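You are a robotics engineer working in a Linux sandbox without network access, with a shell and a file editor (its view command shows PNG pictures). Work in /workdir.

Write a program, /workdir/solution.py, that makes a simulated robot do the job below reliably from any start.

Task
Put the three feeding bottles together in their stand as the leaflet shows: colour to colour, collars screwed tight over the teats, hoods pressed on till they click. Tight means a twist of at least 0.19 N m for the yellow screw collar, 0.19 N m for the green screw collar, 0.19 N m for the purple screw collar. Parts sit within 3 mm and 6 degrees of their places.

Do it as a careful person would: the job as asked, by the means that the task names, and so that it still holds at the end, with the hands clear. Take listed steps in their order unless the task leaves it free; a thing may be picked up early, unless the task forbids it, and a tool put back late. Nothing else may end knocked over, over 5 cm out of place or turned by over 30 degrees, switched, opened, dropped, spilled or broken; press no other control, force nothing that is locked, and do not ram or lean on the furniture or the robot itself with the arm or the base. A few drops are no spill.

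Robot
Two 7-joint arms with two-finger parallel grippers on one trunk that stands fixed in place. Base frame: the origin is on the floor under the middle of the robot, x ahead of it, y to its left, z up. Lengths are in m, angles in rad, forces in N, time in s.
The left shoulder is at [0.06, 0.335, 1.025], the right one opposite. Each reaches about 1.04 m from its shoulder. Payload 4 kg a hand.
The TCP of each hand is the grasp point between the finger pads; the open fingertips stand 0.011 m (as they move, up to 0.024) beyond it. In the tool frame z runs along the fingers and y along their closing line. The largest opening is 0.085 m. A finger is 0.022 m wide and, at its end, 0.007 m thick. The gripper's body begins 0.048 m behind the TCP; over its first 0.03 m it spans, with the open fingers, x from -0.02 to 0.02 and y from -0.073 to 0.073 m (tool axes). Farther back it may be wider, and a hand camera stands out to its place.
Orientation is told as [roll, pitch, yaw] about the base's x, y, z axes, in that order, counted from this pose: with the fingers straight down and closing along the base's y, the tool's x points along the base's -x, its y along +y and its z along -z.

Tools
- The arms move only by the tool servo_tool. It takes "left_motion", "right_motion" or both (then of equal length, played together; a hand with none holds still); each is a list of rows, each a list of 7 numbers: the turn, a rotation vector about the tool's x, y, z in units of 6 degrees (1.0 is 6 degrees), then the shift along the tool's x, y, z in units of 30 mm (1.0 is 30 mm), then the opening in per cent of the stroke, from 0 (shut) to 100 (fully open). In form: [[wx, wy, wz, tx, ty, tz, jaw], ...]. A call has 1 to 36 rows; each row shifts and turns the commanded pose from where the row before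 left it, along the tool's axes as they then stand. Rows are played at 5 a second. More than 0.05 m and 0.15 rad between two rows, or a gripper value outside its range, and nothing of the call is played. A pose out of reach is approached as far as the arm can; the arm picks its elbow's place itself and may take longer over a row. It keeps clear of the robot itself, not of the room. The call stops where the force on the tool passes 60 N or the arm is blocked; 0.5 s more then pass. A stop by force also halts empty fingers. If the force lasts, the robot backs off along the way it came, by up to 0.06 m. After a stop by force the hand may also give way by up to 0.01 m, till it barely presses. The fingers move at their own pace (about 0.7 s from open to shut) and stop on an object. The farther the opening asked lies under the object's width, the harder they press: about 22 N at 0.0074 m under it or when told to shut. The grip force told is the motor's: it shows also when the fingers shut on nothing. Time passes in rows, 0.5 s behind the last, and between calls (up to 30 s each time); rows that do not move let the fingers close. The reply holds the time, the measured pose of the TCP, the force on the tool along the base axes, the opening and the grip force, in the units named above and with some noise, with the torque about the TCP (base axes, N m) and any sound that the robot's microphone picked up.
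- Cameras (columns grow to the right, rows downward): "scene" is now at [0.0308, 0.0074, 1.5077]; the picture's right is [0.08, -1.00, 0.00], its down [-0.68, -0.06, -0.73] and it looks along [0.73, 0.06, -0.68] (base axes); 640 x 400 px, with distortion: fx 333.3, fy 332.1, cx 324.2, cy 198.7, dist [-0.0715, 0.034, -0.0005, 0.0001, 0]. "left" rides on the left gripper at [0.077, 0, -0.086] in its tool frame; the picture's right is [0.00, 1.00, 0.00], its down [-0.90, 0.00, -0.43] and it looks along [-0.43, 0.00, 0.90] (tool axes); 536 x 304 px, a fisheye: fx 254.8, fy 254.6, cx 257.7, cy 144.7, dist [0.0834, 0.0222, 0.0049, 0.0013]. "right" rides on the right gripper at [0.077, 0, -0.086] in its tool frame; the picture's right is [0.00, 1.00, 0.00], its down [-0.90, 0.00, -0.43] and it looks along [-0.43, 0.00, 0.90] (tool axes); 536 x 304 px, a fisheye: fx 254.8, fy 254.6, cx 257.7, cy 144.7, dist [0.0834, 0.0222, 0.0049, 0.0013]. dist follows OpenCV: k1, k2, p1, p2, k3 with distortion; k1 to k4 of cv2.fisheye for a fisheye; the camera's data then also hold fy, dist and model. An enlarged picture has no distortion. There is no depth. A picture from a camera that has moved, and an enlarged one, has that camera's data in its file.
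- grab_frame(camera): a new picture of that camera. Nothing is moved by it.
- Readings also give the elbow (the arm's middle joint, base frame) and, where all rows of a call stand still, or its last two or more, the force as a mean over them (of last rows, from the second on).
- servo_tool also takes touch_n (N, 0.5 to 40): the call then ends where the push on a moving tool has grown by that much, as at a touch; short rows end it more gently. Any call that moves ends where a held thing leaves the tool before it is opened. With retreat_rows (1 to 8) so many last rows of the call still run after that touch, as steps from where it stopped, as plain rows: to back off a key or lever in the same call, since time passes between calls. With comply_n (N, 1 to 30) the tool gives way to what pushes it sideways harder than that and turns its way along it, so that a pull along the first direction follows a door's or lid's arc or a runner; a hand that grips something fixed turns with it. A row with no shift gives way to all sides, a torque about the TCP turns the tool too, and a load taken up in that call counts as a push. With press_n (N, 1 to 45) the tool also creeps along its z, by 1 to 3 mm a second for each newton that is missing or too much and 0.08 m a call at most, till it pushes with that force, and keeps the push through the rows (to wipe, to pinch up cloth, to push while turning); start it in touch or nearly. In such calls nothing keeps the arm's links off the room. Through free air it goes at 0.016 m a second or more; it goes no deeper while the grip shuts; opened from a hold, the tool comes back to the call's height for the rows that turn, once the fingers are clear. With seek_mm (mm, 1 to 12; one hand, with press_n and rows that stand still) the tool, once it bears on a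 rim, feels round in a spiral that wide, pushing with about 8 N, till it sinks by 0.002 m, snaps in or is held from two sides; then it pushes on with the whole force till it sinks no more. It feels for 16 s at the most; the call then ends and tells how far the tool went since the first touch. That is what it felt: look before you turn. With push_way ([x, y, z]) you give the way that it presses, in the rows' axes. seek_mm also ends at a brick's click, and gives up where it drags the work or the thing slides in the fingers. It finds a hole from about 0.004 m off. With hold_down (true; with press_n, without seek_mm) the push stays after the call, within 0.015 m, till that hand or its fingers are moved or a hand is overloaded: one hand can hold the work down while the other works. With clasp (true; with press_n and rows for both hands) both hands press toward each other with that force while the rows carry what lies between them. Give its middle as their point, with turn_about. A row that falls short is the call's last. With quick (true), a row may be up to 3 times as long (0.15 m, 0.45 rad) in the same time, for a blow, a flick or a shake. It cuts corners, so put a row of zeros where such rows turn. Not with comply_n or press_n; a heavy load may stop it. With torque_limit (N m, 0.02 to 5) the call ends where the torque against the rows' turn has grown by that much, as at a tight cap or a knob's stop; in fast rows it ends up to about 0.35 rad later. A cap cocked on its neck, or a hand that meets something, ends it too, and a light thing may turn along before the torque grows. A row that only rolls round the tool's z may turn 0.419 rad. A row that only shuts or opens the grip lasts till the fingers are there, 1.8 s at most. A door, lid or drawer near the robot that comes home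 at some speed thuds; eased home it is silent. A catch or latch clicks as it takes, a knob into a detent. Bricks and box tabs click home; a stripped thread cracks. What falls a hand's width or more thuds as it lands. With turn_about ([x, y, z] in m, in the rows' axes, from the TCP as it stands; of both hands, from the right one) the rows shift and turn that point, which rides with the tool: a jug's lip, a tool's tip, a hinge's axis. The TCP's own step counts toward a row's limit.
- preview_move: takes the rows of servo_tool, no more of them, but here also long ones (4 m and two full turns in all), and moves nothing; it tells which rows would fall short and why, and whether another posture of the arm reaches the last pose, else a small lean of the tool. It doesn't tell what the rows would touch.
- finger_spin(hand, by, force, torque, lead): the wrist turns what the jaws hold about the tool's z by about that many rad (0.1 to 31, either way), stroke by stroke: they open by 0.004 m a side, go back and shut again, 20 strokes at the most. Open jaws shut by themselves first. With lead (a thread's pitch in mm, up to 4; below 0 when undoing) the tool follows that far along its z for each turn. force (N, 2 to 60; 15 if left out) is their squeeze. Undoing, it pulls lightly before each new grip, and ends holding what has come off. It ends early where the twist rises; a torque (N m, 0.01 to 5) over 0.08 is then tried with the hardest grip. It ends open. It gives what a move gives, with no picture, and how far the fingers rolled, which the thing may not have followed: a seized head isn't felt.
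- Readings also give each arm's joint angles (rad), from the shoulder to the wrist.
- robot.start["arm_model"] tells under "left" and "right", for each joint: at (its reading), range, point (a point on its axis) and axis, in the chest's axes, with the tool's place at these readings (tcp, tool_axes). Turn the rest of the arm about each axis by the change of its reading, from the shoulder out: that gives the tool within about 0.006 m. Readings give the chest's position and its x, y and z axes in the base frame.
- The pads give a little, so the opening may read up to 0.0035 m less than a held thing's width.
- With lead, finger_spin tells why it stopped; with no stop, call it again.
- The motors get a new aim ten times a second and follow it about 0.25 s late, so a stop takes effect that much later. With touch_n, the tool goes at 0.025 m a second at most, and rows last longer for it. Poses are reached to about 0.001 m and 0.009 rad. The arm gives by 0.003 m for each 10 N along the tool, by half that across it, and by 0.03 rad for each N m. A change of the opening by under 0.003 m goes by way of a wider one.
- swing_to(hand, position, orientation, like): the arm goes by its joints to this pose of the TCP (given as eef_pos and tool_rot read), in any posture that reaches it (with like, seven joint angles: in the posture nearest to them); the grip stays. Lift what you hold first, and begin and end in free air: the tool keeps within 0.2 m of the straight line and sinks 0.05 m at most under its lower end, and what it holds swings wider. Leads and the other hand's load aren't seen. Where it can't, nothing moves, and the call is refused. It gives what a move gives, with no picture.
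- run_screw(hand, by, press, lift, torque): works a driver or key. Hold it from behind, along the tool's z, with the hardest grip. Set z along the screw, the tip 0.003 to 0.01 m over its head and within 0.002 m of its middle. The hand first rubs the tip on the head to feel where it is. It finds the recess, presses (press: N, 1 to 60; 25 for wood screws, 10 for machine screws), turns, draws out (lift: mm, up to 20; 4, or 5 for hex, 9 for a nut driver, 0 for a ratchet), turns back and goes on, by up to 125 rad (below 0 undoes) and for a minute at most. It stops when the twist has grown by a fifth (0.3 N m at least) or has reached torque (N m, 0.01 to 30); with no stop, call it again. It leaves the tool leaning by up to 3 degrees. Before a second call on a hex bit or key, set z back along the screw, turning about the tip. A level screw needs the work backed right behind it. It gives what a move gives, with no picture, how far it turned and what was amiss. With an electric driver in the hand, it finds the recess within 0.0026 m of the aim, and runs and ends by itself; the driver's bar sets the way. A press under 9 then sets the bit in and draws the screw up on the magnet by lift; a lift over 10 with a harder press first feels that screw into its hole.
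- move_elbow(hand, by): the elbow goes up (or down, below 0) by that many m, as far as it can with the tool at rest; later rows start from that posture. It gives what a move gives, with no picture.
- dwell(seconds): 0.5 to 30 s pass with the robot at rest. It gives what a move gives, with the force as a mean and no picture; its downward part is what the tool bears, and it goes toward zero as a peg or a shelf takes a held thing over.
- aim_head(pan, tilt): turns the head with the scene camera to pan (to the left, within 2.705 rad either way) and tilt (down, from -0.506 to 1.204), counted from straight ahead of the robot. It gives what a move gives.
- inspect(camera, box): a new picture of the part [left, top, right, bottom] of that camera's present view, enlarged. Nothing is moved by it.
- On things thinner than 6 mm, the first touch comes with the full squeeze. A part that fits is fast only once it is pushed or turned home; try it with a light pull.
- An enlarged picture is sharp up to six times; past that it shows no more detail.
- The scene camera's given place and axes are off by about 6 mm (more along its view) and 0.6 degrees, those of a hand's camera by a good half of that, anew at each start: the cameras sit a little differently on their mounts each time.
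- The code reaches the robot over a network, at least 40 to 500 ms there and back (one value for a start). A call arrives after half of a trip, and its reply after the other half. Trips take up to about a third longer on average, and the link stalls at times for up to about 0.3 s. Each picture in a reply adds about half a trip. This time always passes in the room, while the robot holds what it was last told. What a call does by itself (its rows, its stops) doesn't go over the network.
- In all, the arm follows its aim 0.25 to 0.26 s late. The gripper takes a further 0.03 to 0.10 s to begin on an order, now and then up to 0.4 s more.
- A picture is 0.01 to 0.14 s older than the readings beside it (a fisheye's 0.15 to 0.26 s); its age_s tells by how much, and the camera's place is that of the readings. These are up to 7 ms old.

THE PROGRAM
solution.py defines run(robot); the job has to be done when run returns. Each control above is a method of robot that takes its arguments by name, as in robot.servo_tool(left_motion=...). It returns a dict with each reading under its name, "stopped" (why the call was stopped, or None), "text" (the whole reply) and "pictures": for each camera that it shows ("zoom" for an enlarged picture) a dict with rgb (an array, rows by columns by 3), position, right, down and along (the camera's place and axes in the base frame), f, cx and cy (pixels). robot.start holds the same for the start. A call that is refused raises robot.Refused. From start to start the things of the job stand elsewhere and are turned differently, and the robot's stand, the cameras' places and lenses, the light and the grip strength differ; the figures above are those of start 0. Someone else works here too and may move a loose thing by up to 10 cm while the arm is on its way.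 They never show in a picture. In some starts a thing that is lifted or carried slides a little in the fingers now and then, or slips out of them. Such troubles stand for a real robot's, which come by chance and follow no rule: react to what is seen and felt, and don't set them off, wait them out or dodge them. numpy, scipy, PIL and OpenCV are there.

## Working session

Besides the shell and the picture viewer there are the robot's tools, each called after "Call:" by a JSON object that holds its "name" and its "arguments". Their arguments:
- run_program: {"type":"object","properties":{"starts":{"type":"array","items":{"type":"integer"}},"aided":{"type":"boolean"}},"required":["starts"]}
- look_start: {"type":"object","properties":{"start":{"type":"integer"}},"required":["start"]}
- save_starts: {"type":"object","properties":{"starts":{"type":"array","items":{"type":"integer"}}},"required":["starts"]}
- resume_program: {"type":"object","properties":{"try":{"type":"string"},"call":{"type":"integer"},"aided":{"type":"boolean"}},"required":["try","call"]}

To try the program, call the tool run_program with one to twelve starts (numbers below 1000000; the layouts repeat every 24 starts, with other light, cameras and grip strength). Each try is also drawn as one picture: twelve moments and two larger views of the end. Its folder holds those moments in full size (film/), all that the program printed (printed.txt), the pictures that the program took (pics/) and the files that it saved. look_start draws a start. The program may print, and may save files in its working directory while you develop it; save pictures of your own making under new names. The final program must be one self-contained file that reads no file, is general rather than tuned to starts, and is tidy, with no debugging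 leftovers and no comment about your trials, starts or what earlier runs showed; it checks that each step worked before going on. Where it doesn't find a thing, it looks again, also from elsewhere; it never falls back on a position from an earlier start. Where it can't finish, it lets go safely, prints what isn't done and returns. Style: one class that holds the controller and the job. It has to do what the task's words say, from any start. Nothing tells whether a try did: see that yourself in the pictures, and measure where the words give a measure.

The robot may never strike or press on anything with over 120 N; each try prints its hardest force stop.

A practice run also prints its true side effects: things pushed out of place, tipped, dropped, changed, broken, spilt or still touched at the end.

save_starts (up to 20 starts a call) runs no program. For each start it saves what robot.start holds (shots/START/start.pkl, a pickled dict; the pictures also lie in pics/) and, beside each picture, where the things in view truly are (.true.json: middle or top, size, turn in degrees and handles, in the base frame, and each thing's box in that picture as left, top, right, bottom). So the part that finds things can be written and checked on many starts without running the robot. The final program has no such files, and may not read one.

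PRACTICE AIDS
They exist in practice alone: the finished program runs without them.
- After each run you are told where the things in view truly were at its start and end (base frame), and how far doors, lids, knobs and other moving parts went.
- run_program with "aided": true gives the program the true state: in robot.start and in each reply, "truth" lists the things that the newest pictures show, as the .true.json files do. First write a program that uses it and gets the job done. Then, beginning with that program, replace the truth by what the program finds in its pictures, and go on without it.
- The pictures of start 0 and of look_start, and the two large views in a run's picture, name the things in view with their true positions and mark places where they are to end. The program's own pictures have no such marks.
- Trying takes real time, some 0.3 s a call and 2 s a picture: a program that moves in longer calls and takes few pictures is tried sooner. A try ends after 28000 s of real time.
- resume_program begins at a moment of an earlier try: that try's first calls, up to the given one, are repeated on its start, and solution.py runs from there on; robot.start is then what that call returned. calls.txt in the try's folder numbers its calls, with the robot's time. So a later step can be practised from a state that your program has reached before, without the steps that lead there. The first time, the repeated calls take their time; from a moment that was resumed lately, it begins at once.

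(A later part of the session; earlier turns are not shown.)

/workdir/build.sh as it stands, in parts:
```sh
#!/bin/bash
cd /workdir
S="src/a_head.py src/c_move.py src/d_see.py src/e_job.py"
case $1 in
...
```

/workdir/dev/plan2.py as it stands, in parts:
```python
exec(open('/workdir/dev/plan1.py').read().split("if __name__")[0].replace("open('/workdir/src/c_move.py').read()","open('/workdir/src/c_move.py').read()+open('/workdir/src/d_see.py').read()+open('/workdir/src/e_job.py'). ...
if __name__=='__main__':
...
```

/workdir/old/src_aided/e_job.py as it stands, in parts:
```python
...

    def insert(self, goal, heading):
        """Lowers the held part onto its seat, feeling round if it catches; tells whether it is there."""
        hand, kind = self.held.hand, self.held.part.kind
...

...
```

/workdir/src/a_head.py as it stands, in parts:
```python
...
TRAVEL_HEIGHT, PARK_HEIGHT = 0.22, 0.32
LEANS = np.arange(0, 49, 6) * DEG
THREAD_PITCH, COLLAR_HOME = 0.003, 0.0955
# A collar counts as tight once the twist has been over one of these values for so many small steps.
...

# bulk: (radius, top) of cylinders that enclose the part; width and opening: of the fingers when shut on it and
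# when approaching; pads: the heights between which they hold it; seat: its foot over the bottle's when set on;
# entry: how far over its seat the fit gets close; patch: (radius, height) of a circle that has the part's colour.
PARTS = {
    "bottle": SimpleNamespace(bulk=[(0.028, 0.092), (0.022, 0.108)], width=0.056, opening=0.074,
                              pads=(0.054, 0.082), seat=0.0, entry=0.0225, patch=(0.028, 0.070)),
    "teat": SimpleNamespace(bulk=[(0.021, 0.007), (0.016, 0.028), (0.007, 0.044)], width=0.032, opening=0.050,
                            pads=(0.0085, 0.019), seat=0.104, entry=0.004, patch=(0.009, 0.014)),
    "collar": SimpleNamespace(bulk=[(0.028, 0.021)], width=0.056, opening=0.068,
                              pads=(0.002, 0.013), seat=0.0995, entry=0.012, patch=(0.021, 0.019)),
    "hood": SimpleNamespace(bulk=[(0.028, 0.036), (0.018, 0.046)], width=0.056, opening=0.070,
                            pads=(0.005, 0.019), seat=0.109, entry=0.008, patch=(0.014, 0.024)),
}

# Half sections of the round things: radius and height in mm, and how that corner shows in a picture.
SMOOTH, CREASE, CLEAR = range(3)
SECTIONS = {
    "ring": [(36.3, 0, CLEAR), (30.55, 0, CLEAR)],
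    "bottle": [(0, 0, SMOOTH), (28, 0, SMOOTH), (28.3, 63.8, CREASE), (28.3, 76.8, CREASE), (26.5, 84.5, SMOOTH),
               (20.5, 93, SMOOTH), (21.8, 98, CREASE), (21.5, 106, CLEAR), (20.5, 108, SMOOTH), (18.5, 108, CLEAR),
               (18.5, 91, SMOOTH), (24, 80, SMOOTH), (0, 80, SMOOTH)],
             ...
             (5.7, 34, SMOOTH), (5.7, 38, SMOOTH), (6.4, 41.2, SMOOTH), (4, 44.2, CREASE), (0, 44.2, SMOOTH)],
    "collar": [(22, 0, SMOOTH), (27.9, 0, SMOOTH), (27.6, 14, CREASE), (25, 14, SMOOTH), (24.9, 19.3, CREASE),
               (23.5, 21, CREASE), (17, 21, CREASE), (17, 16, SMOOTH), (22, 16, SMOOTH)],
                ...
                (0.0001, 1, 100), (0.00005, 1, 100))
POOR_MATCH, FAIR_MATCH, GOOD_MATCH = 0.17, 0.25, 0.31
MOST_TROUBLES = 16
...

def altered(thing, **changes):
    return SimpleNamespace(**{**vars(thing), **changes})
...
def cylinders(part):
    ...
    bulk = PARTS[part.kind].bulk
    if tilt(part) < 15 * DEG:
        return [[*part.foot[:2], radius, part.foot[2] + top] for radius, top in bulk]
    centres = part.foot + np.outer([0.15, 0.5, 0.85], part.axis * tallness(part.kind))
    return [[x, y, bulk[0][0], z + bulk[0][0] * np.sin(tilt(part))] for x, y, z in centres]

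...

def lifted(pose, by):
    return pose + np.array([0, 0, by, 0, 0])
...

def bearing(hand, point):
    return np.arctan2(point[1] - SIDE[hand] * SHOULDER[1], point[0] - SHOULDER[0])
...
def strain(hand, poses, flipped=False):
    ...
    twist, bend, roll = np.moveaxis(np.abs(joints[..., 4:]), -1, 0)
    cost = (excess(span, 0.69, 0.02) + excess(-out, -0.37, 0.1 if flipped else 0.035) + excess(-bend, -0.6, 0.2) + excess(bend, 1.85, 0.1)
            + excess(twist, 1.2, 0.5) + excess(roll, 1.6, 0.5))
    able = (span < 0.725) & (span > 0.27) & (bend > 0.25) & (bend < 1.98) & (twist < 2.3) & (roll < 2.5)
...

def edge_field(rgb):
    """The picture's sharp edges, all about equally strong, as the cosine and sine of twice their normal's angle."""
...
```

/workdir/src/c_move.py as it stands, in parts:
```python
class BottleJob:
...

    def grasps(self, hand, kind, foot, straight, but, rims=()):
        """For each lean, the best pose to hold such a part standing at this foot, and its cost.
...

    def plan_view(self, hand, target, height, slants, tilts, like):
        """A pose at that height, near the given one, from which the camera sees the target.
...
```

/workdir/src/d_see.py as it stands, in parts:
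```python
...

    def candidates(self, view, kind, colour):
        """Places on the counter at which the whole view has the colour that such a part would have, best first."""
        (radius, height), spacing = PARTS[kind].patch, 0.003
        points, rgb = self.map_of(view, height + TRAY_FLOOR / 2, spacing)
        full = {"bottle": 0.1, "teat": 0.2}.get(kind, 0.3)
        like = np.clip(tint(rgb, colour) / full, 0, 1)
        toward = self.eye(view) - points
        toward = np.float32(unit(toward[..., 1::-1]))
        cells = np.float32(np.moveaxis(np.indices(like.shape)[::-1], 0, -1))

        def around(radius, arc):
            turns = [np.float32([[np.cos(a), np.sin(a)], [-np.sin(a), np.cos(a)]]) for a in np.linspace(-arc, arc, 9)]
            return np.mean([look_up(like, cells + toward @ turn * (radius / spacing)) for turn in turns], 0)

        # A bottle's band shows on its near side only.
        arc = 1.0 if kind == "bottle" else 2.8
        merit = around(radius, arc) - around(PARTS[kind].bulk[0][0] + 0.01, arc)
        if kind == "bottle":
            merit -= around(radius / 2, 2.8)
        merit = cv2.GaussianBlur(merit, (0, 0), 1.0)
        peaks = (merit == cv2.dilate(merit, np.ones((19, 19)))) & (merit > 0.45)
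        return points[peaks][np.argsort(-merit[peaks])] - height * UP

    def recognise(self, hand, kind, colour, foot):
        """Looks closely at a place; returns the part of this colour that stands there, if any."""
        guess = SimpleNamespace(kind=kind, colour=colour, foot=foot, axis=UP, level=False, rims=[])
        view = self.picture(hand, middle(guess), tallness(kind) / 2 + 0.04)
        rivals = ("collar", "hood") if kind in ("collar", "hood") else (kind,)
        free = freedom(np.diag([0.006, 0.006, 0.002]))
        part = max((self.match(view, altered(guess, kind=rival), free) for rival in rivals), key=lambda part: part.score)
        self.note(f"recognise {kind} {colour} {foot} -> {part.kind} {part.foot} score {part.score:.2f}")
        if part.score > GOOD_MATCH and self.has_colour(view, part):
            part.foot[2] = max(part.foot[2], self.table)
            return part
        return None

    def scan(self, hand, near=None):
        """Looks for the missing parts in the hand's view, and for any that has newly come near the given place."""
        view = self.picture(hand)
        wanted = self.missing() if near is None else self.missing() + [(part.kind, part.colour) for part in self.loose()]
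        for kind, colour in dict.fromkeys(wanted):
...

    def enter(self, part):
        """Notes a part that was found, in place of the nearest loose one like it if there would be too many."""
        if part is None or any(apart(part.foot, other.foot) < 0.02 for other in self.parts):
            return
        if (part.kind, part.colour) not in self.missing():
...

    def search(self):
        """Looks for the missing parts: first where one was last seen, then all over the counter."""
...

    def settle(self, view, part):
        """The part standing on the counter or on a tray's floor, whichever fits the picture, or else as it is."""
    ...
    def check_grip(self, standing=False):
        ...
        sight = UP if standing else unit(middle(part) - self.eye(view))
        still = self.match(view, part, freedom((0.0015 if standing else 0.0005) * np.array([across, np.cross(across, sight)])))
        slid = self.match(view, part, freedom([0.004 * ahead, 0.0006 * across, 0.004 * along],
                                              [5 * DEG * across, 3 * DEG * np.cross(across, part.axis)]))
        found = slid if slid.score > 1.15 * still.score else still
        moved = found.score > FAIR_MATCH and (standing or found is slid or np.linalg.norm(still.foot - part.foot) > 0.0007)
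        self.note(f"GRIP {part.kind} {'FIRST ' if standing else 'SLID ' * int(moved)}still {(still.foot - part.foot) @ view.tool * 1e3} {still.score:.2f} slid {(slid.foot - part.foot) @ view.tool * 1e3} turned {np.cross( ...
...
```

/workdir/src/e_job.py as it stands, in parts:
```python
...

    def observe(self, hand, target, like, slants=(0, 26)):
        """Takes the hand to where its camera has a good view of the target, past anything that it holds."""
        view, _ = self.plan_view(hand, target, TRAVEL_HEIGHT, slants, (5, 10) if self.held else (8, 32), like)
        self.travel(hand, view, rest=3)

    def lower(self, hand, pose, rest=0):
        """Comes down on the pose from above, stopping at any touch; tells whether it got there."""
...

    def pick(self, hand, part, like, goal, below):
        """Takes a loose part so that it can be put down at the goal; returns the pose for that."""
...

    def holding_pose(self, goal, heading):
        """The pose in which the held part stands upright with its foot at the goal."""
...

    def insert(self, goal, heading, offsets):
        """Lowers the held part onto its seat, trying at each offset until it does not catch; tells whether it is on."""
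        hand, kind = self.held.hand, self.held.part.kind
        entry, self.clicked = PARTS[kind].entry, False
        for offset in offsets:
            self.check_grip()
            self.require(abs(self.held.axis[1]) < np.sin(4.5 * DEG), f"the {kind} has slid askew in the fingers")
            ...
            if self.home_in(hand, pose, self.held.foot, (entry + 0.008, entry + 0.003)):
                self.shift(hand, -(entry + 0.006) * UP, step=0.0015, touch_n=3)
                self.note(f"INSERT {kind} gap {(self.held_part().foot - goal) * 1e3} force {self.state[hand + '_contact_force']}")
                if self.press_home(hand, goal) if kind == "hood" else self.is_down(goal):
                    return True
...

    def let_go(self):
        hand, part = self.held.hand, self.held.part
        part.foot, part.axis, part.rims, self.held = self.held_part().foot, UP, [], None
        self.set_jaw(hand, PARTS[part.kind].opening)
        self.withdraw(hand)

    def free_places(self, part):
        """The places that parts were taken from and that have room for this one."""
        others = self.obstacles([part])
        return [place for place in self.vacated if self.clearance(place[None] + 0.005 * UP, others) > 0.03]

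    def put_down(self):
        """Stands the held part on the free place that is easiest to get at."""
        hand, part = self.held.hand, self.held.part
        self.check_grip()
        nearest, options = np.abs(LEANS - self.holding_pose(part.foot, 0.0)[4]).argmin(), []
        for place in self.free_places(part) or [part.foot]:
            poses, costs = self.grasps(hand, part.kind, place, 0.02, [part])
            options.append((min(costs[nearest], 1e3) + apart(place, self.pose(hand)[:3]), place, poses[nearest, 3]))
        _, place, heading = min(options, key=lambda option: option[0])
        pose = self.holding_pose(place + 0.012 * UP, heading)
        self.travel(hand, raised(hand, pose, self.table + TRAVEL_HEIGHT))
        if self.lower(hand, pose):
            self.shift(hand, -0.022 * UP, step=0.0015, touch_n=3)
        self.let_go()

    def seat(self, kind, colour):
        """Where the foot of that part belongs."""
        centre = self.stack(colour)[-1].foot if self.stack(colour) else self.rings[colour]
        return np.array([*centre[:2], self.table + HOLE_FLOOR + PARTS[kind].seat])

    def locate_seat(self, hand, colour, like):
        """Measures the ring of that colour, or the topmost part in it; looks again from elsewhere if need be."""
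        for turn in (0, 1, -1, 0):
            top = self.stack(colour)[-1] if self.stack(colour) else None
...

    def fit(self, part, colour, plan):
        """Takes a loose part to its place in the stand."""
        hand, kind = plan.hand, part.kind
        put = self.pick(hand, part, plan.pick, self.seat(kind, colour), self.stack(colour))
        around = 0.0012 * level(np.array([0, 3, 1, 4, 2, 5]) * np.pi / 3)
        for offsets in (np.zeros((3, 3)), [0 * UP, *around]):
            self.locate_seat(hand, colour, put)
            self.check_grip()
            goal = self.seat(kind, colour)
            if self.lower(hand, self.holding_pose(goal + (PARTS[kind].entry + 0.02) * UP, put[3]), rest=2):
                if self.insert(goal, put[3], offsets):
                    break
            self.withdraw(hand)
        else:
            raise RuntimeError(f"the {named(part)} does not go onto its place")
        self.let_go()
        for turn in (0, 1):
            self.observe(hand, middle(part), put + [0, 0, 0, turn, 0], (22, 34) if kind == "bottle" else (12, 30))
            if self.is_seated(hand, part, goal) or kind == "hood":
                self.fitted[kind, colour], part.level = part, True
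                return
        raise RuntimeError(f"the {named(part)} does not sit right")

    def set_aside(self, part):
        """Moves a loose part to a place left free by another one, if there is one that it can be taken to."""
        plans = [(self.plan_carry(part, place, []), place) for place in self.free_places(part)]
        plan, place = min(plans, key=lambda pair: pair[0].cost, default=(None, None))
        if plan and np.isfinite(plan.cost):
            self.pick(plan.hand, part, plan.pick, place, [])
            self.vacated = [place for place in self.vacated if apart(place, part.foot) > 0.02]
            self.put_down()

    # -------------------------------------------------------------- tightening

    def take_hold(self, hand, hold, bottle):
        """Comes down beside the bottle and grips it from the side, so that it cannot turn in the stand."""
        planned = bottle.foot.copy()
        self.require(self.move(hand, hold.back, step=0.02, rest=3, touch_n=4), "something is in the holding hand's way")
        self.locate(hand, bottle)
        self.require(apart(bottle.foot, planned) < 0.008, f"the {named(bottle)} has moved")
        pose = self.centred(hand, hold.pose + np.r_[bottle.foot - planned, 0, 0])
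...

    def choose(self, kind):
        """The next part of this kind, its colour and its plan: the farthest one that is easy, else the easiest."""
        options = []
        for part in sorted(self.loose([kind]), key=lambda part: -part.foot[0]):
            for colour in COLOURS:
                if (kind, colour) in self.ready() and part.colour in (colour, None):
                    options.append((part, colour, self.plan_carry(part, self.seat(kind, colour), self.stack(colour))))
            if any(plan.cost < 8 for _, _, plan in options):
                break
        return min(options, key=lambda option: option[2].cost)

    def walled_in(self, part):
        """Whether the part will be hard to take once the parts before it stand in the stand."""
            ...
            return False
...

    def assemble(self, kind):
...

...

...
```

```bash
cd /workdir; cp -r src old/src_026; cat > /tmp/e1.py <<'EOF'
exec(open('/workdir/dev/sub.py').read())
A,C,D,E='src/a_head.py','src/c_move.py','src/d_see.py','src/e_job.py'
# ---------------- head
between(A,'# bulk: (radius, top)','# Half sections','''# bulk: (radius, top) of cylinders that enclose the part; width and opening: of the fingers when shut on it and
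# when approaching; pads: the heights between which they hold it; seat: its foot over the bottle's when set on;
# entry: how far over its seat the fit gets close; patch: (radius, height) of a circle that has the part's colour;
# waists: the heights at which it is held when it has fallen; rocking: the tilt from which it rights itself.
PARTS = {
    "bottle": SimpleNamespace(bulk=[(0.028, 0.092), (0.022, 0.108)], width=0.056, opening=0.074,
                              pads=(0.054, 0.082), seat=0.0, entry=0.0225, patch=(0.028, 0.070),
                              waists=(0.066, 0.051, 0.036), rocking=10 * DEG),
    "teat": SimpleNamespace(bulk=[(0.021, 0.007), (0.016, 0.028), (0.007, 0.044)], width=0.032, opening=0.050,
                            pads=(0.0085, 0.019), seat=0.104, entry=0.004, patch=(0.009, 0.014),
                            waists=(0.008,), rocking=25 * DEG),
    "collar": SimpleNamespace(bulk=[(0.028, 0.021)], width=0.056, opening=0.068,
                              pads=(0.002, 0.013), seat=0.0995, entry=0.012, patch=(0.021, 0.019),
                              waists=(0.007,), rocking=40 * DEG),
    "hood": SimpleNamespace(bulk=[(0.028, 0.036), (0.018, 0.046)], width=0.056, opening=0.070,
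                            pads=(0.005, 0.019), seat=0.109, entry=0.008, patch=(0.014, 0.024),
                            waists=(0.010,), rocking=30 * DEG),
}

''')
sub(A,'"collar": [(22, 0, SMOOTH), (27.9, 0, SMOOTH),','"collar": [(22, 0, CREASE), (27.9, 0, CREASE),')
sub(A,'POOR_MATCH, FAIR','ROUGH_ROUNDS = ((0.002, 5, 20), (0.0012, 3, 20), (0.0008, 1, 40))\nPOOR_MATCH, FAIR')
sub(A,'def altered(thing','''def has_fallen(part):
    return tilt(part) > 15 * DEG


def underside(kind, axis):
    """How far the lowest point of a part with this axis lies under its foot."""
    return max(radius * np.hypot(*axis[:2]) - height * axis[2] for radius, height, _ in SECTIONS[kind]) / 1000


def attitudes(kind):
    """Directions that the axis of a fallen part may have, close enough together to start a match from."""
    tilts, around = ((90,), 16) if kind == "bottle" else ((40, 80, 115, 150, 180), 10.5)
    return [np.cos(down) * UP + np.sin(down) * way for down in np.array(tilts) * DEG
            for way in level(np.linspace(0, 2 * np.pi, max(int(around * np.sin(down)), 1), endpoint=False))]


def altered(thing''')
sub(A,'    if tilt(part) < 15 * DEG:\n','    if not has_fallen(part):\n')
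sub(A,'''    return [[x, y, bulk[0][0], z + bulk[0][0] * np.sin(tilt(part))] for x, y, z in centres]''','''    return [[x, y, bulk[0][0], z + bulk[0][0] * max(np.sin(tilt(part)), 0.25)] for x, y, z in centres]''')
sub(A,'def lifted(pose','''def square_to(direction):
    """Two unit vectors at right angles to this one and to each other."""
    return np.linalg.svd(direction[None])[2][1:]


def wrapped(angle):
    return (angle + np.pi) % (2 * np.pi) - np.pi


def lifted(pose''')
sub(A,'def bearing(hand','''def pinch_poses(point, width, heading, lean, floor):
    """Poses that have the point between the pads, raised as far as it takes to keep the fingertips over the floor."""
    tool = axes(heading, lean)
    tcp = point - tool[..., 2] * (fingertip(width) - 0.009)
    lift = np.maximum(floor - point[..., 2] + 0.009 * np.cos(lean) + 0.011 * np.abs(np.sin(lean)), 0)
    return np.column_stack([tcp + lift[:, None] * UP, heading, lean]), lift


def bearing(hand''')
sub(A,'''    cost = (excess(span, 0.69, 0.02) + excess(-out, -0.37, 0.1 if flipped else 0.035) + excess(-bend, -0.6, 0.2) + excess(bend, 1.85, 0.1)
            + excess(twist, 1.2, 0.5) + excess(roll, 1.6, 0.5))''','''    cost = (excess(span, 0.69, 0.02) + excess(-out, -0.37, 0.1 if flipped else 0.035) + excess(-bend, -0.6, 0.2)
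            + excess(bend, 1.85, 0.1) + excess(twist, 1.2, 0.5) + excess(roll, 1.6, 0.5))''')
# ---------------- planning
between(C,'    def grasps(self','    def plan_view','''    def effort(self, hand, poses, opening, straight, but):
        """A cost for coming down to each pose and going up again, the lowest stretch without leaning further."""
        heights = poses[..., 2] + 0.05, poses[..., 2] + 0.10, self.table + TRAVEL_HEIGHT
        above = [raised(hand, poses, z) for z in heights]
        cost = np.max([strain(hand, way) for way in (poses, lifted(poses, straight), *above)], 0)
        cost += ((above[-1][..., 4] - poses[..., 4]) / (15 * DEG)) ** 2
        able = np.isfinite(cost)
        if able.any():
            cost[able] += np.max([self.crowding(way[able], opening, but) for way in (poses, *above[:2])], 0)
        return cost

    def grasps(self, hand, kind, foot, straight, but, rims=()):
        """For each lean, the best pose to hold such a part standing at this foot, and its cost."""
        shape = PARTS[kind]
        headings = bearing(hand, foot) + HEADINGS
        poses = grasp_poses(foot, shape.pads, shape.width, headings, LEANS[:, None])
        cost = self.effort(hand, poses, shape.opening, straight, but) + 0.1 * HEADINGS ** 2
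        for direction, distance, weight in rims:
            askew = headings - direction
            reach = (shape.opening / 2 + 0.007) * np.abs(np.sin(askew)) + 0.013 * np.abs(np.cos(askew))
            cost += weight * np.clip((reach - distance + 0.006) / 0.008, 0, 1.5)
        return poses[np.arange(len(LEANS)), cost.argmin(1)], cost.min(1)

    def plan_carry(self, part, goal, below, hands=HANDS):
        """The hand and the two poses, of equal lean, that take a standing part to the goal most easily."""
        plans = []
        for hand in hands:
            picks, pick_cost = self.grasps(hand, part.kind, part.foot, 0.02, self.parts_at(part.foot), part.rims)
            puts, put_cost = self.grasps(hand, part.kind, goal, 0.05, [part, *below])
            between = np.linspace(*raised(hand, [picks, puts], self.table + TRAVEL_HEIGHT), 5)
            cost = pick_cost + put_cost + 0.5 * strain(hand, between).max(0) + (LEANS / (25 * DEG)) ** 2
            if part.kind == "bottle":
                # At a greater lean the camera looks into the bottle's mouth and cannot see it tilt in the fingers.
                cost += excess(LEANS, 18 * DEG, 4 * DEG)
            best = cost.argmin()
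            plans.append(SimpleNamespace(hand=hand, pick=picks[best], put=puts[best], goal=goal, cost=cost[best],
                                         width=PARTS[part.kind].width))
        return min(plans, key=lambda plan: plan.cost)

    def pinches(self, hand, part, points, floor, headings):
        """The best poses, of every lean to either side, for holding the part at one of these points; their costs."""
        shape, girth = PARTS[part.kind], 2 * PARTS[part.kind].bulk[0][0]
        which, heading, lean = np.array([(k, heading, lean) for k, point in enumerate(points)
                                         for heading in headings(point) for lean in RIGHTING_LEANS]).T
        which = which.astype(int)
        poses, lift = pinch_poses(np.array(points)[which], girth, heading, lean, floor)
        body = hand_points(shape.opening)
        lowest = placed(body[body[:, 2] < -0.03], poses)[..., 2].min(-1)
        cost = self.effort(hand, poses, shape.opening, 0.02, [part]) + (lift / 0.006) ** 2
        cost[lowest < self.table + TRAY_RIM + 0.002] = np.inf
        side = heading > [bearing(hand, points[k]) for k in which]
        best = [np.flatnonzero(group)[cost[group].argmin()] for one, each, k in product((0, 1), RIGHTING_LEANS, set(which))
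                for group in [(side == one) & (lean == each) & (which == k)] if group.any()]
        return poses[best], cost[best], which[best]

    def plan_righting(self, part, hands=HANDS):
        """The hand, and the poses in which it takes a fallen part and lets go of it as nearly upright as it can."""
        shape, places, plans = PARTS[part.kind], self.free_places(part), []
        waists = [part.foot + height * part.axis for height in shape.waists]
        under = [top for x, y, radius, top in self.obstacles([part])
                 if top < waists[0][2] and apart(waists[0], np.array([x, y, 0])) < radius + 0.01]
        floor = max(part.foot[2] - underside(part.kind, part.axis) + 0.004, max(under, default=0) + 0.002,
                    self.table + TRAY_RIM + 0.0015 if part.rims else 0)
        for hand in hands if places else ():
            def anyhow(point):
                return bearing(hand, point) + HEADINGS

            def lengthwise(point):
                way = np.arctan2(part.axis[1], part.axis[0]) + np.array([0, np.pi])
                return bearing(hand, point) + wrapped(way - bearing(hand, point))

            picks, pick_cost, waist = self.pinches(hand, part, waists, floor, anyhow if tilt(part) > 165 * DEG else lengthwise)
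            rests = [place + max(shape.waists[0], 0.024) * UP for place in places]
            puts, put_cost, place = self.pinches(hand, part, rests, 0.0, anyhow)
            # A part may roll when it is let go: a tray holds it, and the counter's edge is on the robot's side.
            put_cost += [2 * (places[k][2] < self.table + 0.002) + excess(self.rings["green"][0] - places[k][0], 0, 0.04) for k in place]
            slope = np.arctan2(level(picks[:, 3]) @ part.axis, part.axis[2])
            left = np.abs(wrapped((slope + picks[:, 4])[:, None] - puts[:, 4]))
            cost = (pick_cost + waist)[:, None] + put_cost + np.interp(left, [0, shape.rocking, 1.5 * shape.rocking, 80 * DEG, 100 * DEG, np.pi], [0, 2, 25, 30, 60, 70])
            tops = [raised(hand, poses, self.table + TRAVEL_HEIGHT) for poses in (picks, puts)]
            cost += 0.5 * strain(hand, np.linspace(tops[0][:, None], tops[1][None], 7)).max(0)
            i, k = np.unravel_index(cost.argmin(), cost.shape)
            plans.append(SimpleNamespace(hand=hand, pick=picks[i], put=puts[k], goal=places[place[k]], cost=cost[i, k],
                                         width=2 * shape.bulk[0][0], left=left[i, k]))
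        return min(plans, key=lambda plan: plan.cost, default=SimpleNamespace(cost=np.inf))

''')
sub(A,'LEANS = np.arange(0, 49, 6) * DEG\n','HEADINGS, LEANS = np.arange(-130, 131, 10) * DEG, np.arange(0, 49, 6) * DEG\nRIGHTING_LEANS = np.arange(-32, 81, 8) * DEG\n')
EOF
python3 /tmp/e1.py; cat > /tmp/p1.py <<'EOF'
import os; os.environ['OMP_NUM_THREADS']='1'; os.environ['OPENBLAS_NUM_THREADS']='1'
exec(open('/workdir/dev/off.py').read())
import pickle,time
print(sorted(os.listdir('/workdir/shots'))[:30]); print(open('/workdir/layouts.py').read()[:1500])
EOF
python3 /tmp/p1.py; cat dev/plan2.py | head -30
```

```text
['0', '1', '10', '11', '12', '13', '14', '15', '16', '17', '18', '19', '2', '20', '21', '22', '23', '3', '4', '5', '6', '7', '8', '9']
import json,numpy as np,cv2
from mont import mont
def things(s):
    T={}
    for c in ['scene','left','right']:
        for t in json.load(open(f'/workdir/shots/{s}/pics/000_{c}.true.json'))['things']:
            if 'size' in t: T[(t['name'],tuple(t['centre']))]=t
    return list(T.values())
if __name__=='__main__':
  ims=[]
  for s in range(24):
    im=np.full((230,620,3),255,np.uint8)
    P=lambda x,y:(int((0.75-y)*480),int((0.87-x)*480))
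    for x in (0.4,0.5,0.6,0.7,0.8): cv2.line(im,P(x,1),P(x,-1),(220,220,220))
    for y in np.arange(-0.5,0.8,0.1): cv2.line(im,P(0,y),P(1,y),(220,220,220) if abs(y)>.01 else (150,150,150))
    TT=things(s)
    names=[t['name'] for t in TT]
    print(s,len(TT),[ (t['name'],t['centre'],t['yaw']) for t in TT if 'stand' in t['name']],[ (t['name'],t['centre'],t.get('tilt',0),t['size']) for t in TT if t.get('tilt',0)!=0 or not any(k in t['name'] for k in ['stand','tray','teat','collar','hood','feeding bottle'])], sorted(set(t['foot_top_z'][0] for t in TT)))
    for t in sorted(TT,key=lambda t:-t['size'][0]):
        n=t['name'];c=t['centre']
        col=(0,200,230) if 'yellow' in n else (0,160,0) if 'green' in n else (200,0,160) if 'purple' in n else (120,120,120)
        if t['size'][0]>0.1:
            a=np.radians(t['yaw']);u=np.array([np.cos(a),np.sin(a)])*t['size'][0]/2;v=np.array([-np.sin(a),np.cos(a)])*t['size'][1]/2
            cv2.polylines(im,[np.array([P(*(np.array(c[:2])+i*u+j*v)) for i,j in((1,1),(1,-1),(-1,-1),(-1,1))])],True,(0
exec(open('/workdir/dev/plan1.py').read().split("if __name__")[0].replace("open('/workdir/src/c_move.py').read()","open('/workdir/src/c_move.py').read()+open('/workdir/src/d_see.py').read()+open('/workdir/src/e_job.py').read()").replace("'teat' in n","'wide teat' in n"))
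if __name__=='__main__':
  for s in map(int,sys.argv[1:]):
    j=world(s); out=[]; t0=time.time()
    out.append(str([len(j.calibration_poses(h)) for h in HANDS]))
    for kind in KINDS:
        for _ in COLOURS:
            if kind=='bottle' and j.fitted:
                for part in filter(j.walled_in,j.loose(KINDS[1:])):
                    others=j.obstacles([part]); spots=[v for v in j.vacated if j.clearance(v[None]+0.005*UP,others)>0.04]
                    p,spot=min([(j.plan_carry(part,v,[]),v) for v in spots],key=lambda a:a[0].cost)
                    out.append(f"<aside {part.kind} {p.cost:.0f}>")
                    if np.isfinite(p.cost): part.foot=spot.copy()
            part,c,p=j.choose(kind); goal=j.seat(kind,c); below=j.stack(c)
            v1=j.plan_view(p.hand,middle(part),TRAVEL_HEIGHT,(22,34) if kind=='bottle' else (0,26),(8,32),p.pick)[1]
            v2=j.plan_view(p.hand,middle(below[-1]) if below else j.rings[c],TRAVEL_HEIGHT,(22,34) if kind=='teat' else (0,26),(5,10),p.put)[1]
            out.append(f"{p.hand[0]}{p.pick[4]/DEG:.0f}:{p.cost:.0f}"+(f"(v{v1:.0f},{v2:.0f})" if max(v1,v2)>4 else ''))
            j.vacated.append(part.foot); part.foot=goal; j.fitted[kind,c]=part
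        if kind=='collar':
            for c in COLOURS:
                t=j.plan_twist(c)
                out.append(f"[{t.hand[0]}{t.lean/DEG:.0f} {t.headings[0]/DEG:.0f}>{t.headings[1]/DEG:.0f} H{t.hold.pose[3]/DEG:.0f}/{t.hold.pose[4]/DEG:.0f} :{t.cost:.0f}]" if np.isfinite(t.cost) else '[NONE]')
    print(s,' '.join(out),f'{time.time()-t0:.0f}s',flush=True)
```

```bash
cd /workdir; cat > /tmp/e2.py <<'EOF'
exec(open('/workdir/dev/sub.py').read())
A,C,D,E='src/a_head.py','src/c_move.py','src/d_see.py','src/e_job.py'
sub(A,'''    tilts, around = ((90,), 16) if kind == "bottle" else ((40, 80, 115, 150, 180), 10.5)''','''    tilts, around = ((0, 90), 16) if kind == "bottle" else ((0, 40, 80, 115, 150, 180), 10.5)''')
sub(A,'"""Directions that the axis of a fallen part may have,','"""Directions that the axis of a dropped part may have,')
sub(A,'def edge_field(rgb):','''def peaks(points, merit, least):
    """The best few of these grid points at which the merit has a peak."""
    merit = cv2.GaussianBlur(merit, (0, 0), 1.2)
    top = (merit == cv2.dilate(merit, np.ones((19, 19)))) & (merit > least)
    return list(points[top][np.argsort(-merit[top])][:8])


def edge_field(rgb):''')
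between(D,'    def candidates(self','    def enter(self','''    def candidates(self, view, kind, colour):
        """Spots at which the whole view has a patch of colour like such a part's, standing or else dropped."""
        (radius, height), girth, spacing = PARTS[kind].patch, PARTS[kind].bulk[0][0], 0.003
        points, rgb = self.map_of(view, height + TRAY_FLOOR / 2, spacing)
        like = np.clip(tint(rgb, colour) / {"bottle": 0.1, "teat": 0.2}.get(kind, 0.3), 0, 1)
        toward = np.float32(unit((self.eye(view) - points)[..., 1::-1]))
        cells = np.float32(np.moveaxis(np.indices(like.shape)[::-1], 0, -1))

        def around(radius, arc):
            turns = [np.float32([[np.cos(a), np.sin(a)], [-np.sin(a), np.cos(a)]]) for a in np.linspace(-arc, arc, 9)]
            return np.mean([look_up(like, cells + toward @ turn * (radius / spacing)) for turn in turns], 0)

        near = apart(points, self.eye(view)) < 0.3
        if kind == "bottle":
            # The band of a standing bottle shows on its near side only.
            spots = peaks(points, near * (around(radius, 1.0) - around(girth + 0.01, 1.0) - around(radius / 2, 2.8)), 0.42)
        else:
            spots = peaks(points, near * (around(radius, 2.8) - around(girth + 0.01, 2.8)), 0.42)
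        if self.calibrated:
            out = np.hypot(*np.mgrid[-15:16, -15:16]) * spacing - girth
            inside, outside = out < 0.001, (out > 0.005) & (out < 0.014)
            blobs = near * cv2.filter2D(like, -1, inside / inside.sum() - outside / outside.sum())
            spots += [spot for spot in peaks(points, blobs, 0.13 if kind == "bottle" else 0.3)
                      if all(apart(spot, other) > 0.006 for other in spots)]
        return spots

    def is_explained(self, view, spot):
        """Whether the line of sight to the spot goes through a part or a ring that is known."""
        known = [(part.foot + PARTS[part.kind].patch[1] * part.axis, PARTS[part.kind].bulk[0][0] + 0.004)
                 for part in self.parts] + [(ring, 0.042) for ring in self.rings.values()]
        sight = unit(spot - self.eye(view))
        return any(np.linalg.norm(np.cross(centre - spot, sight)) < radius for centre, radius in known)

    def recognise(self, hand, kind, colour, spot, floor):
        """Looks closely at a spot; returns the part of this colour that rests there on the floor, if any.

        Once the job has begun, a part may have been dropped, so every attitude is tried.
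        """
        view = self.picture(hand, spot, 0.6 * tallness(kind) + 0.04)
        rivals = ("collar", "hood") if kind in ("collar", "hood") else (kind,)
        sight = unit(spot - self.eye(view))

        def guess(kind, axis):
            foot = spot - PARTS[kind].patch[1] * axis
            foot += sight * (floor + underside(kind, axis) - foot[2]) / sight[2]
            return SimpleNamespace(kind=kind, colour=colour, foot=foot, axis=axis, level=False, rims=[])

        def tumble(part, shift, turn, rounds):
            free = freedom([*shift * square_to(sight), 0.008 * sight], turn * square_to(part.axis))
            return self.match(view, part, free, rounds)

        found = [self.match(view, guess(rival, UP), freedom(np.diag([0.006, 0.006, 0.002]))) for rival in rivals]
        if self.calibrated:
            rough = [tumble(guess(rival, axis), 0.006, 10 * DEG, ROUGH_ROUNDS)
                     for rival in rivals for axis in attitudes(rival)]
            rough.sort(key=lambda part: -part.score)
            found += [tumble(part, 0.002, 5 * DEG, MATCH_ROUNDS[1:]) for part in rough[:4]]
        part = max(found, key=lambda part: part.score)
        self.note(f"recognise {kind} {colour} {spot} -> {part.kind} {part.foot} tilt {tilt(part) / DEG:.0f} score {part.score:.2f}")
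        least = FAIR_MATCH if part.kind == "bottle" and has_fallen(part) else GOOD_MATCH
        if part.score > least and self.has_colour(view, part):
            part.foot[2] = max(part.foot[2], self.table + underside(part.kind, part.axis))
            return part
        return None

    def scan(self, hand):
        """Looks for the missing parts in the hand's view."""
        view = self.picture(hand)
        for kind, colour in dict.fromkeys(self.missing()):
            for spot in self.candidates(view, kind, colour):
                if (kind, colour) in self.missing() and not self.is_explained(view, spot):
                    self.enter(self.recognise(hand, kind, colour, spot, self.table + TRAY_FLOOR / 2))

    def scan_stand(self, hand):
        """Looks for the missing parts in the stand's places, into which one may have dropped."""
        for place, (kind, colour) in product(COLOURS, dict.fromkeys(self.missing())):
            if (kind, colour) in self.missing():
                top = self.stack(place)[-1] if self.stack(place) else None
                floor = self.table + HOLE_FLOOR + (PARTS[KINDS[min(KINDS.index(top.kind) + 1, 3)]].seat if top else 0)
                spot = at_height(self.rings[place], floor + PARTS[kind].patch[1])
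                self.enter(self.recognise(hand, kind, colour, spot, floor))

''')
sub(D,'''        if part is None or any(apart(part.foot, other.foot) < 0.02 for other in self.parts):
            return''','''        if part is None or any(other.kind == part.kind and np.linalg.norm(middle(part) - middle(other)) < 0.02
                               for other in self.parts):
            return''')
between(D,'    def search(self):','    def settle(self','''    def look_over(self, hand, point, slants, turn):
        like = np.array([0, 0, 0, bearing(hand, point) + turn, 20 * DEG])
        self.travel(hand, self.plan_view(hand, point, PARK_HEIGHT - 0.04, slants, (15, 30), like)[0], rest=3)

    def search(self):
        """Looks for the missing parts: first where one was last seen, then in the stand and all over the counter."""
        self.jaw = {hand: STROKE for hand in HANDS}
        last = self.rings[COLOURS[1]] if self.last_seen is None else at_height(self.last_seen, self.table)
        hand = min(HANDS, key=lambda hand: (hand in self.parked) * 0.2 - SIDE[hand] * last[1])
        for slants, turn in (((18, 30), 0), ((0, 15), 1), ((18, 34), -1)):
            if self.missing():
                self.look_over(hand, last, slants, turn)
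                self.scan(hand)
        if self.missing():
            self.look_over(hand, self.rings[COLOURS[1]], (18, 30), self.searches % 3 - 1)
            self.scan_stand(hand)
        for again, hand in product((True, False), HANDS):
            self.sweep(hand, self.survey_poses(hand, again))
        self.last_seen, self.searches = None, self.searches + 1

    def locate(self, hand, part):
        """Measures where exactly a part is that should be about where it was; tells whether it is there."""
        view = self.picture(hand, middle(part), tallness(part.kind) / 2 + 0.035)
        turns = 5 * DEG * square_to(part.axis) if tilt(part) > 0.01 else ()
        found = self.match(view, part, freedom(np.diag([0.004, 0.004, 0.0003 if part.level else 0.002]), turns))
        if not part.level and not has_fallen(found):
            found = self.settle(view, found)
        self.note(f"LOCATE {named(part)} moved {(found.foot - part.foot) * 1e3} tilt {tilt(found) / DEG:.1f} level {found.level} score {found.score:.2f}", found)
        if found.score < np.interp(apart(found.foot, part.foot), [0.001, 0.006], [POOR_MATCH, GOOD_MATCH]):
            return False
        part.foot = at_height(found.foot, part.foot[2]) if part.level else found.foot
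        part.axis, part.level = found.axis, found.level
        return True

''')
sub(D,'''        still = self.match(view, part, freedom((0.0015 if standing else 0.0005) * np.array([across, np.cross(across, sight)])))
''','''        aside = np.array([across, np.cross(across, sight)])
        still = self.match(view, part, freedom(0.0015 * aside if standing else [*0.0005 * aside, 0.0008 * sight]))
''')
sub(D,'''np.linalg.norm(still.foot - part.foot) > 0.0007)''','''np.linalg.norm(aside @ (still.foot - part.foot)) > 0.0007)''')
# ---------------- job
between(E,'    def observe(self','    def lower(self','''    def observe(self, hand, target, like, slants=(0, 26)):
        """Takes the hand to where its camera has a good view of the target."""
        self.travel(hand, self.plan_view(hand, target, TRAVEL_HEIGHT, slants, (8, 32), like)[0], rest=3)

''')
between(E,'    def pick(self','    def holding_pose','''    def pick(self, hand, part, like, planner):
        """Takes a loose part, by the plan that the planner makes once its place is measured; returns that plan."""
        shape = PARTS[part.kind]
        self.jaw[hand], part.level = shape.opening, False
        self.observe(hand, middle(part), like, (22, 34) if part.kind == "bottle" and not has_fallen(part) else (0, 26))
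        self.expect(hand, part)
        plan, seen = planner(), middle(part)
        self.require(np.isfinite(plan.cost), f"the {hand} hand cannot get at the {named(part)}")
        self.note(f"PICK {named(part)} {hand} cost {plan.cost:.1f} pick {plan.pick} put {plan.put}")
        over = 0.05 if has_fallen(part) else tallness(part.kind) - shape.pads[0] + 0.012
        arrived = self.lower(hand, lifted(plan.pick, over), rest=2)
        self.expect(hand, part)
        self.require(apart(middle(part), seen) < 0.006, f"the {named(part)} has moved")
        pose = self.centred(hand, plan.pick + np.r_[middle(part) - seen, 0, 0])
        arrived = arrived and self.home_in(hand, pose, np.zeros(3), (0.011, 0))
        if not arrived or self.state[hand + "_contact_force"][2] > 2.5:
            side = np.sign(self.state[hand + "_torque"][:2] @ level(pose[3])[:2])
            part.rims.append((pose[3] + side * np.pi / 2, shape.opening / 2 + 0.002, 12))
            raise RuntimeError(f"a finger came down on something beside the {named(part)}")
        self.require(abs(self.set_jaw(hand, 0) - plan.width + 0.001) < 0.004, f"the fingers missed the {named(part)}")
        tcp, tool = self.frame(hand)
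        self.held = SimpleNamespace(hand=hand, part=part, foot=(part.foot - tcp) @ tool, axis=part.axis @ tool)
        if not has_fallen(part):
            self.held.foot[1] = np.median(self.midway[hand])
            self.check_grip(standing=True)
        if part.level and not self.on_stand(part):
            self.vacated.append(part.foot.copy())
        self.withdraw(hand, 0.02)
        return plan

''')
between(E,'    def let_go(self','    def seat(self','''    def let_go(self):
        hand, part = self.held.hand, self.held.part
        part.foot, part.axis, part.rims, self.held = self.held_part().foot, UP, [], None
        self.set_jaw(hand, PARTS[part.kind].opening)
        self.withdraw(hand)

    def on_stand(self, part):
        return min(apart(middle(part), ring) for ring in self.rings.values()) < 0.05

    def free_places(self, part):
        """The places that parts were taken from and that have room for this one."""
        others = self.obstacles([part])
        return [place for place in self.vacated if self.clearance(place[None] + 0.005 * UP, others) > 0.03]

    def set_down(self, pose):
        """Takes the held part to a pose a little over the counter, lowers it until it touches and lets go."""
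        hand = self.held.hand
        self.travel(hand, raised(hand, pose, self.table + TRAVEL_HEIGHT))
        if self.lower(hand, pose):
            self.shift(hand, -0.024 * UP, step=0.0015, touch_n=3)
        self.let_go()

    def put_down(self):
        """Stands the held part on the free place that is easiest to get at."""
        hand, part = self.held.hand, self.held.part
        self.check_grip()
        nearest, options = np.abs(LEANS - self.holding_pose(part.foot, 0.0)[4]).argmin(), []
        for place in self.free_places(part) or [part.foot]:
            poses, costs = self.grasps(hand, part.kind, place, 0.02, [part])
            options.append((min(costs[nearest], 1e3) + apart(place, self.pose(hand)[:3]), place, poses[nearest, 3]))
        _, place, heading = min(options, key=lambda option: option[0])
        self.set_down(self.holding_pose(place + 0.012 * UP, heading))

''')
between(E,'    def fit(self','    # -------------------------------------------------------------- tightening','''    def fit(self, part, colour, plan):
        """Takes a loose part to its place in the stand."""
        hand, kind = plan.hand, part.kind
        self.jaw[hand] = PARTS[kind].opening
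        self.locate_seat(hand, colour, plan.put)
        goal = self.seat(kind, colour)
        put = self.pick(hand, part, plan.pick, lambda: self.plan_carry(part, goal, self.stack(colour), [hand])).put
        self.travel(hand, raised(hand, put, self.table + TRAVEL_HEIGHT), rest=2)
        self.check_grip()
        over = self.holding_pose(goal + (PARTS[kind].entry + 0.02) * UP, put[3])
        self.require(self.lower(hand, over, rest=2) and self.insert(goal, put[3]),
                     f"the {named(part)} does not go onto its place")
        self.let_go()
        for turn in (0, 1):
            self.observe(hand, middle(part), put + [0, 0, 0, turn, 0], (22, 34) if kind == "bottle" else (12, 30))
            if self.is_seated(hand, part, goal) or kind == "hood":
                self.fitted[kind, colour], part.level = part, True
                return
        self.forget(part)
        raise RuntimeError(f"the {named(part)} does not sit right")

    def set_aside(self, part):
        """Moves a standing part to a place left free by another one; tells whether there was a way to."""
        plans = [self.plan_carry(part, place, []) for place in self.free_places(part) if apart(place, part.foot) > 0.03]
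        plan = min(plans, key=lambda plan: plan.cost, default=SimpleNamespace(cost=np.inf))
        if np.isfinite(plan.cost):
            self.pick(plan.hand, part, plan.pick, lambda: self.plan_carry(part, plan.goal, [], [plan.hand]))
            self.vacated = [place for place in self.vacated if apart(place, part.foot) > 0.02]
            self.put_down()
        return np.isfinite(plan.cost)

    def stand_up(self, part):
        """Turns a fallen part upright, or as far that way as one grip allows; tells whether there was a way to."""
        first = self.plan_righting(part)
        if np.isfinite(first.cost):
            hand = first.hand
            plan = self.pick(hand, part, first.pick, lambda: self.plan_righting(part, [hand]))
            tool = axes(*plan.put[3:])
            lowest = min((tool @ self.held.foot)[2] - underside(part.kind, tool @ self.held.axis),
                         (hand_points(plan.width) @ tool[2]).min())
            self.set_down(at_height(plan.put, plan.goal[2] - lowest + 0.012))
            self.go(hand, raised(hand, self.pose(hand) * [1, 1, 1, 1, 0], self.pose(hand)[2]))
            self.forget(part)
        return np.isfinite(first.cost)

    def make_room(self, part):
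        """Stands a part in a free place; where no hand can get at it, does so with a neighbour that is in the way."""
        self.troubles += 1
        for each in sorted(self.loose(), key=lambda other: apart(middle(other), middle(part))):
            if apart(middle(each), middle(part)) < 0.12 and (self.stand_up if has_fallen(each) else self.set_aside)(each):
                return
        raise RuntimeError(f"no hand can get at the {named(part)}")

''')
sub(E,'''    def insert(self, goal, heading, offsets):
        """Lowers the held part onto its seat, trying at each offset until it does not catch; tells whether it is on."""''','''    def insert(self, goal, heading):
        """Lowers the held part onto its seat, trying round about if it catches; tells whether it is on."""''')
sub(E,'''        for offset in offsets:
            self.check_grip()''','''        for offset in [0, 0, 0, *0.0013 * level(np.array([0, 3, 1, 4, 2, 5]) * np.pi / 3)]:
            self.check_grip()''')
sub(E,'''                self.shift(hand, -(entry + 0.006) * UP, step=0.0015, touch_n=3)
''','''                touched = not self.shift(hand, -(entry + 0.008) * UP, step=0.0015, touch_n=3)
''')
sub(E,'''                if self.press_home(hand, goal) if kind == "hood" else self.is_down(goal):''','''                self.require(touched or self.clicked, f"there is nothing where the {kind} belongs")
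                if self.press_home(hand, goal) if kind == "hood" else self.is_down(goal):''')
between(E,'    def choose(self','    def walled_in','''    def choose(self, kind):
        """The next part of this kind, its colour and its plan: the farthest one that is easy, else the easiest."""
        options = []
        for part in sorted(self.loose([kind]), key=lambda part: (has_fallen(part), -part.foot[0])):
            for colour in COLOURS:
                if (kind, colour) in self.ready() and part.colour in (colour, None):
                    plan = self.plan_carry(part, self.seat(kind, colour), self.stack(colour))
                    plan.cost = np.inf if has_fallen(part) else plan.cost
                    options.append((part, colour, plan))
            if any(plan.cost < 8 for _, _, plan in options):
                break
        return min(options[::-1], key=lambda option: option[2].cost)

''')
sub(E,'''        if min(apart(part.foot, ring) for ring in self.rings.values()) > 0.16:''','''        if has_fallen(part) or min(apart(part.foot, ring) for ring in self.rings.values()) > 0.16:''')
between(E,'    def assemble(self','    def to_do','''    def assemble(self, kind):
        """Fits one part of this kind, or clears the way for that."""
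        for part in filter(self.on_stand, self.loose()):
            return self.make_room(part)
        if kind == "bottle" and self.fitted:
            for part in filter(self.walled_in, self.loose(KINDS[1:])):
                self.set_aside(part)
        part, colour, plan = self.choose(kind)
        self.note(f"FIT {colour} {kind} {plan.hand} cost {plan.cost:.1f} pick {plan.pick} put {plan.put}")
        if np.isfinite(plan.cost):
            self.fit(part, colour, plan)
        else:
            self.make_room(part)

''')
EOF
python3 /tmp/e2.py && ./build.sh dev; cat dev/plan1.py
```

```text
1616 solution.py
import sys,time; sys.path.insert(0,'/workdir')
exec(open('/workdir/src/a_head.py').read()+open('/workdir/src/c_move.py').read())
from layouts import things
import pickle
np.set_printoptions(precision=3,suppress=True)
H={'bottle':.054,'teat':.022,'collar':.0105,'hood':.023}
def world(s):
    j=BottleJob(SimpleNamespace(start=pickle.load(open(f'/workdir/shots/{s}/start.pkl','rb'))))
    for t in things(s):
        n=t['name']
        if 'stand' in n:
            for k,c in enumerate(COLOURS): j.rings[c]=np.array([*t['centre'][:2],.9305])+(k-1)*.088*level(t['yaw']*DEG)
        kind='teat' if 'teat' in n else 'collar' if 'screw collar' in n else 'hood' if 'hood' in n else 'bottle' if 'feeding' in n and 'clear' not in n else None
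        if kind: j.parts.append(SimpleNamespace(kind=kind,colour=None if kind=='teat' else n.split()[0],foot=np.array(t['centre'])-H[kind]*UP,axis=UP,rims=[]))
    return j
if __name__=='__main__':
  for s in map(int,sys.argv[1:]):
    j=world(s); out=[]; t0=time.time()
    for kind in KINDS:
        for c in COLOURS:
            part=[p for p in j.parts if p.kind==kind and p.colour in(c,None) and not any(p is q for q in j.fitted.values())][0]
            goal=j.rings[c]+(HOLE_FLOOR-RING_HEIGHT+PARTS[kind].seat)*UP
            p=j.plan_carry(part,goal,j.stack(c))
            out.append(f"{p.hand[0]}{p.pick[4]/DEG:.0f}:{p.cost:.0f}")
            j.vacated.append(part.foot); part.foot=goal; j.fitted[kind,c]=part
            if kind=='collar':
                t=j.plan_twist(c)
                out.append(f"[{t.hand[0]}{t.lean/DEG:.0f} {t.headings[0]/DEG:.0f}>{t.headings[1]/DEG:.0f} H{t.hold.pose[3]/DEG:.0f}/{t.hold.pose[4]/DEG:.0f}{'f' if t.hold.flipped else ''} :{t.cost:.0f}]" if np.isfinite(t.cost) else '[NONE]')
    print(s,' '.join(out),f'{time.time()-t0:.0f}s')
```

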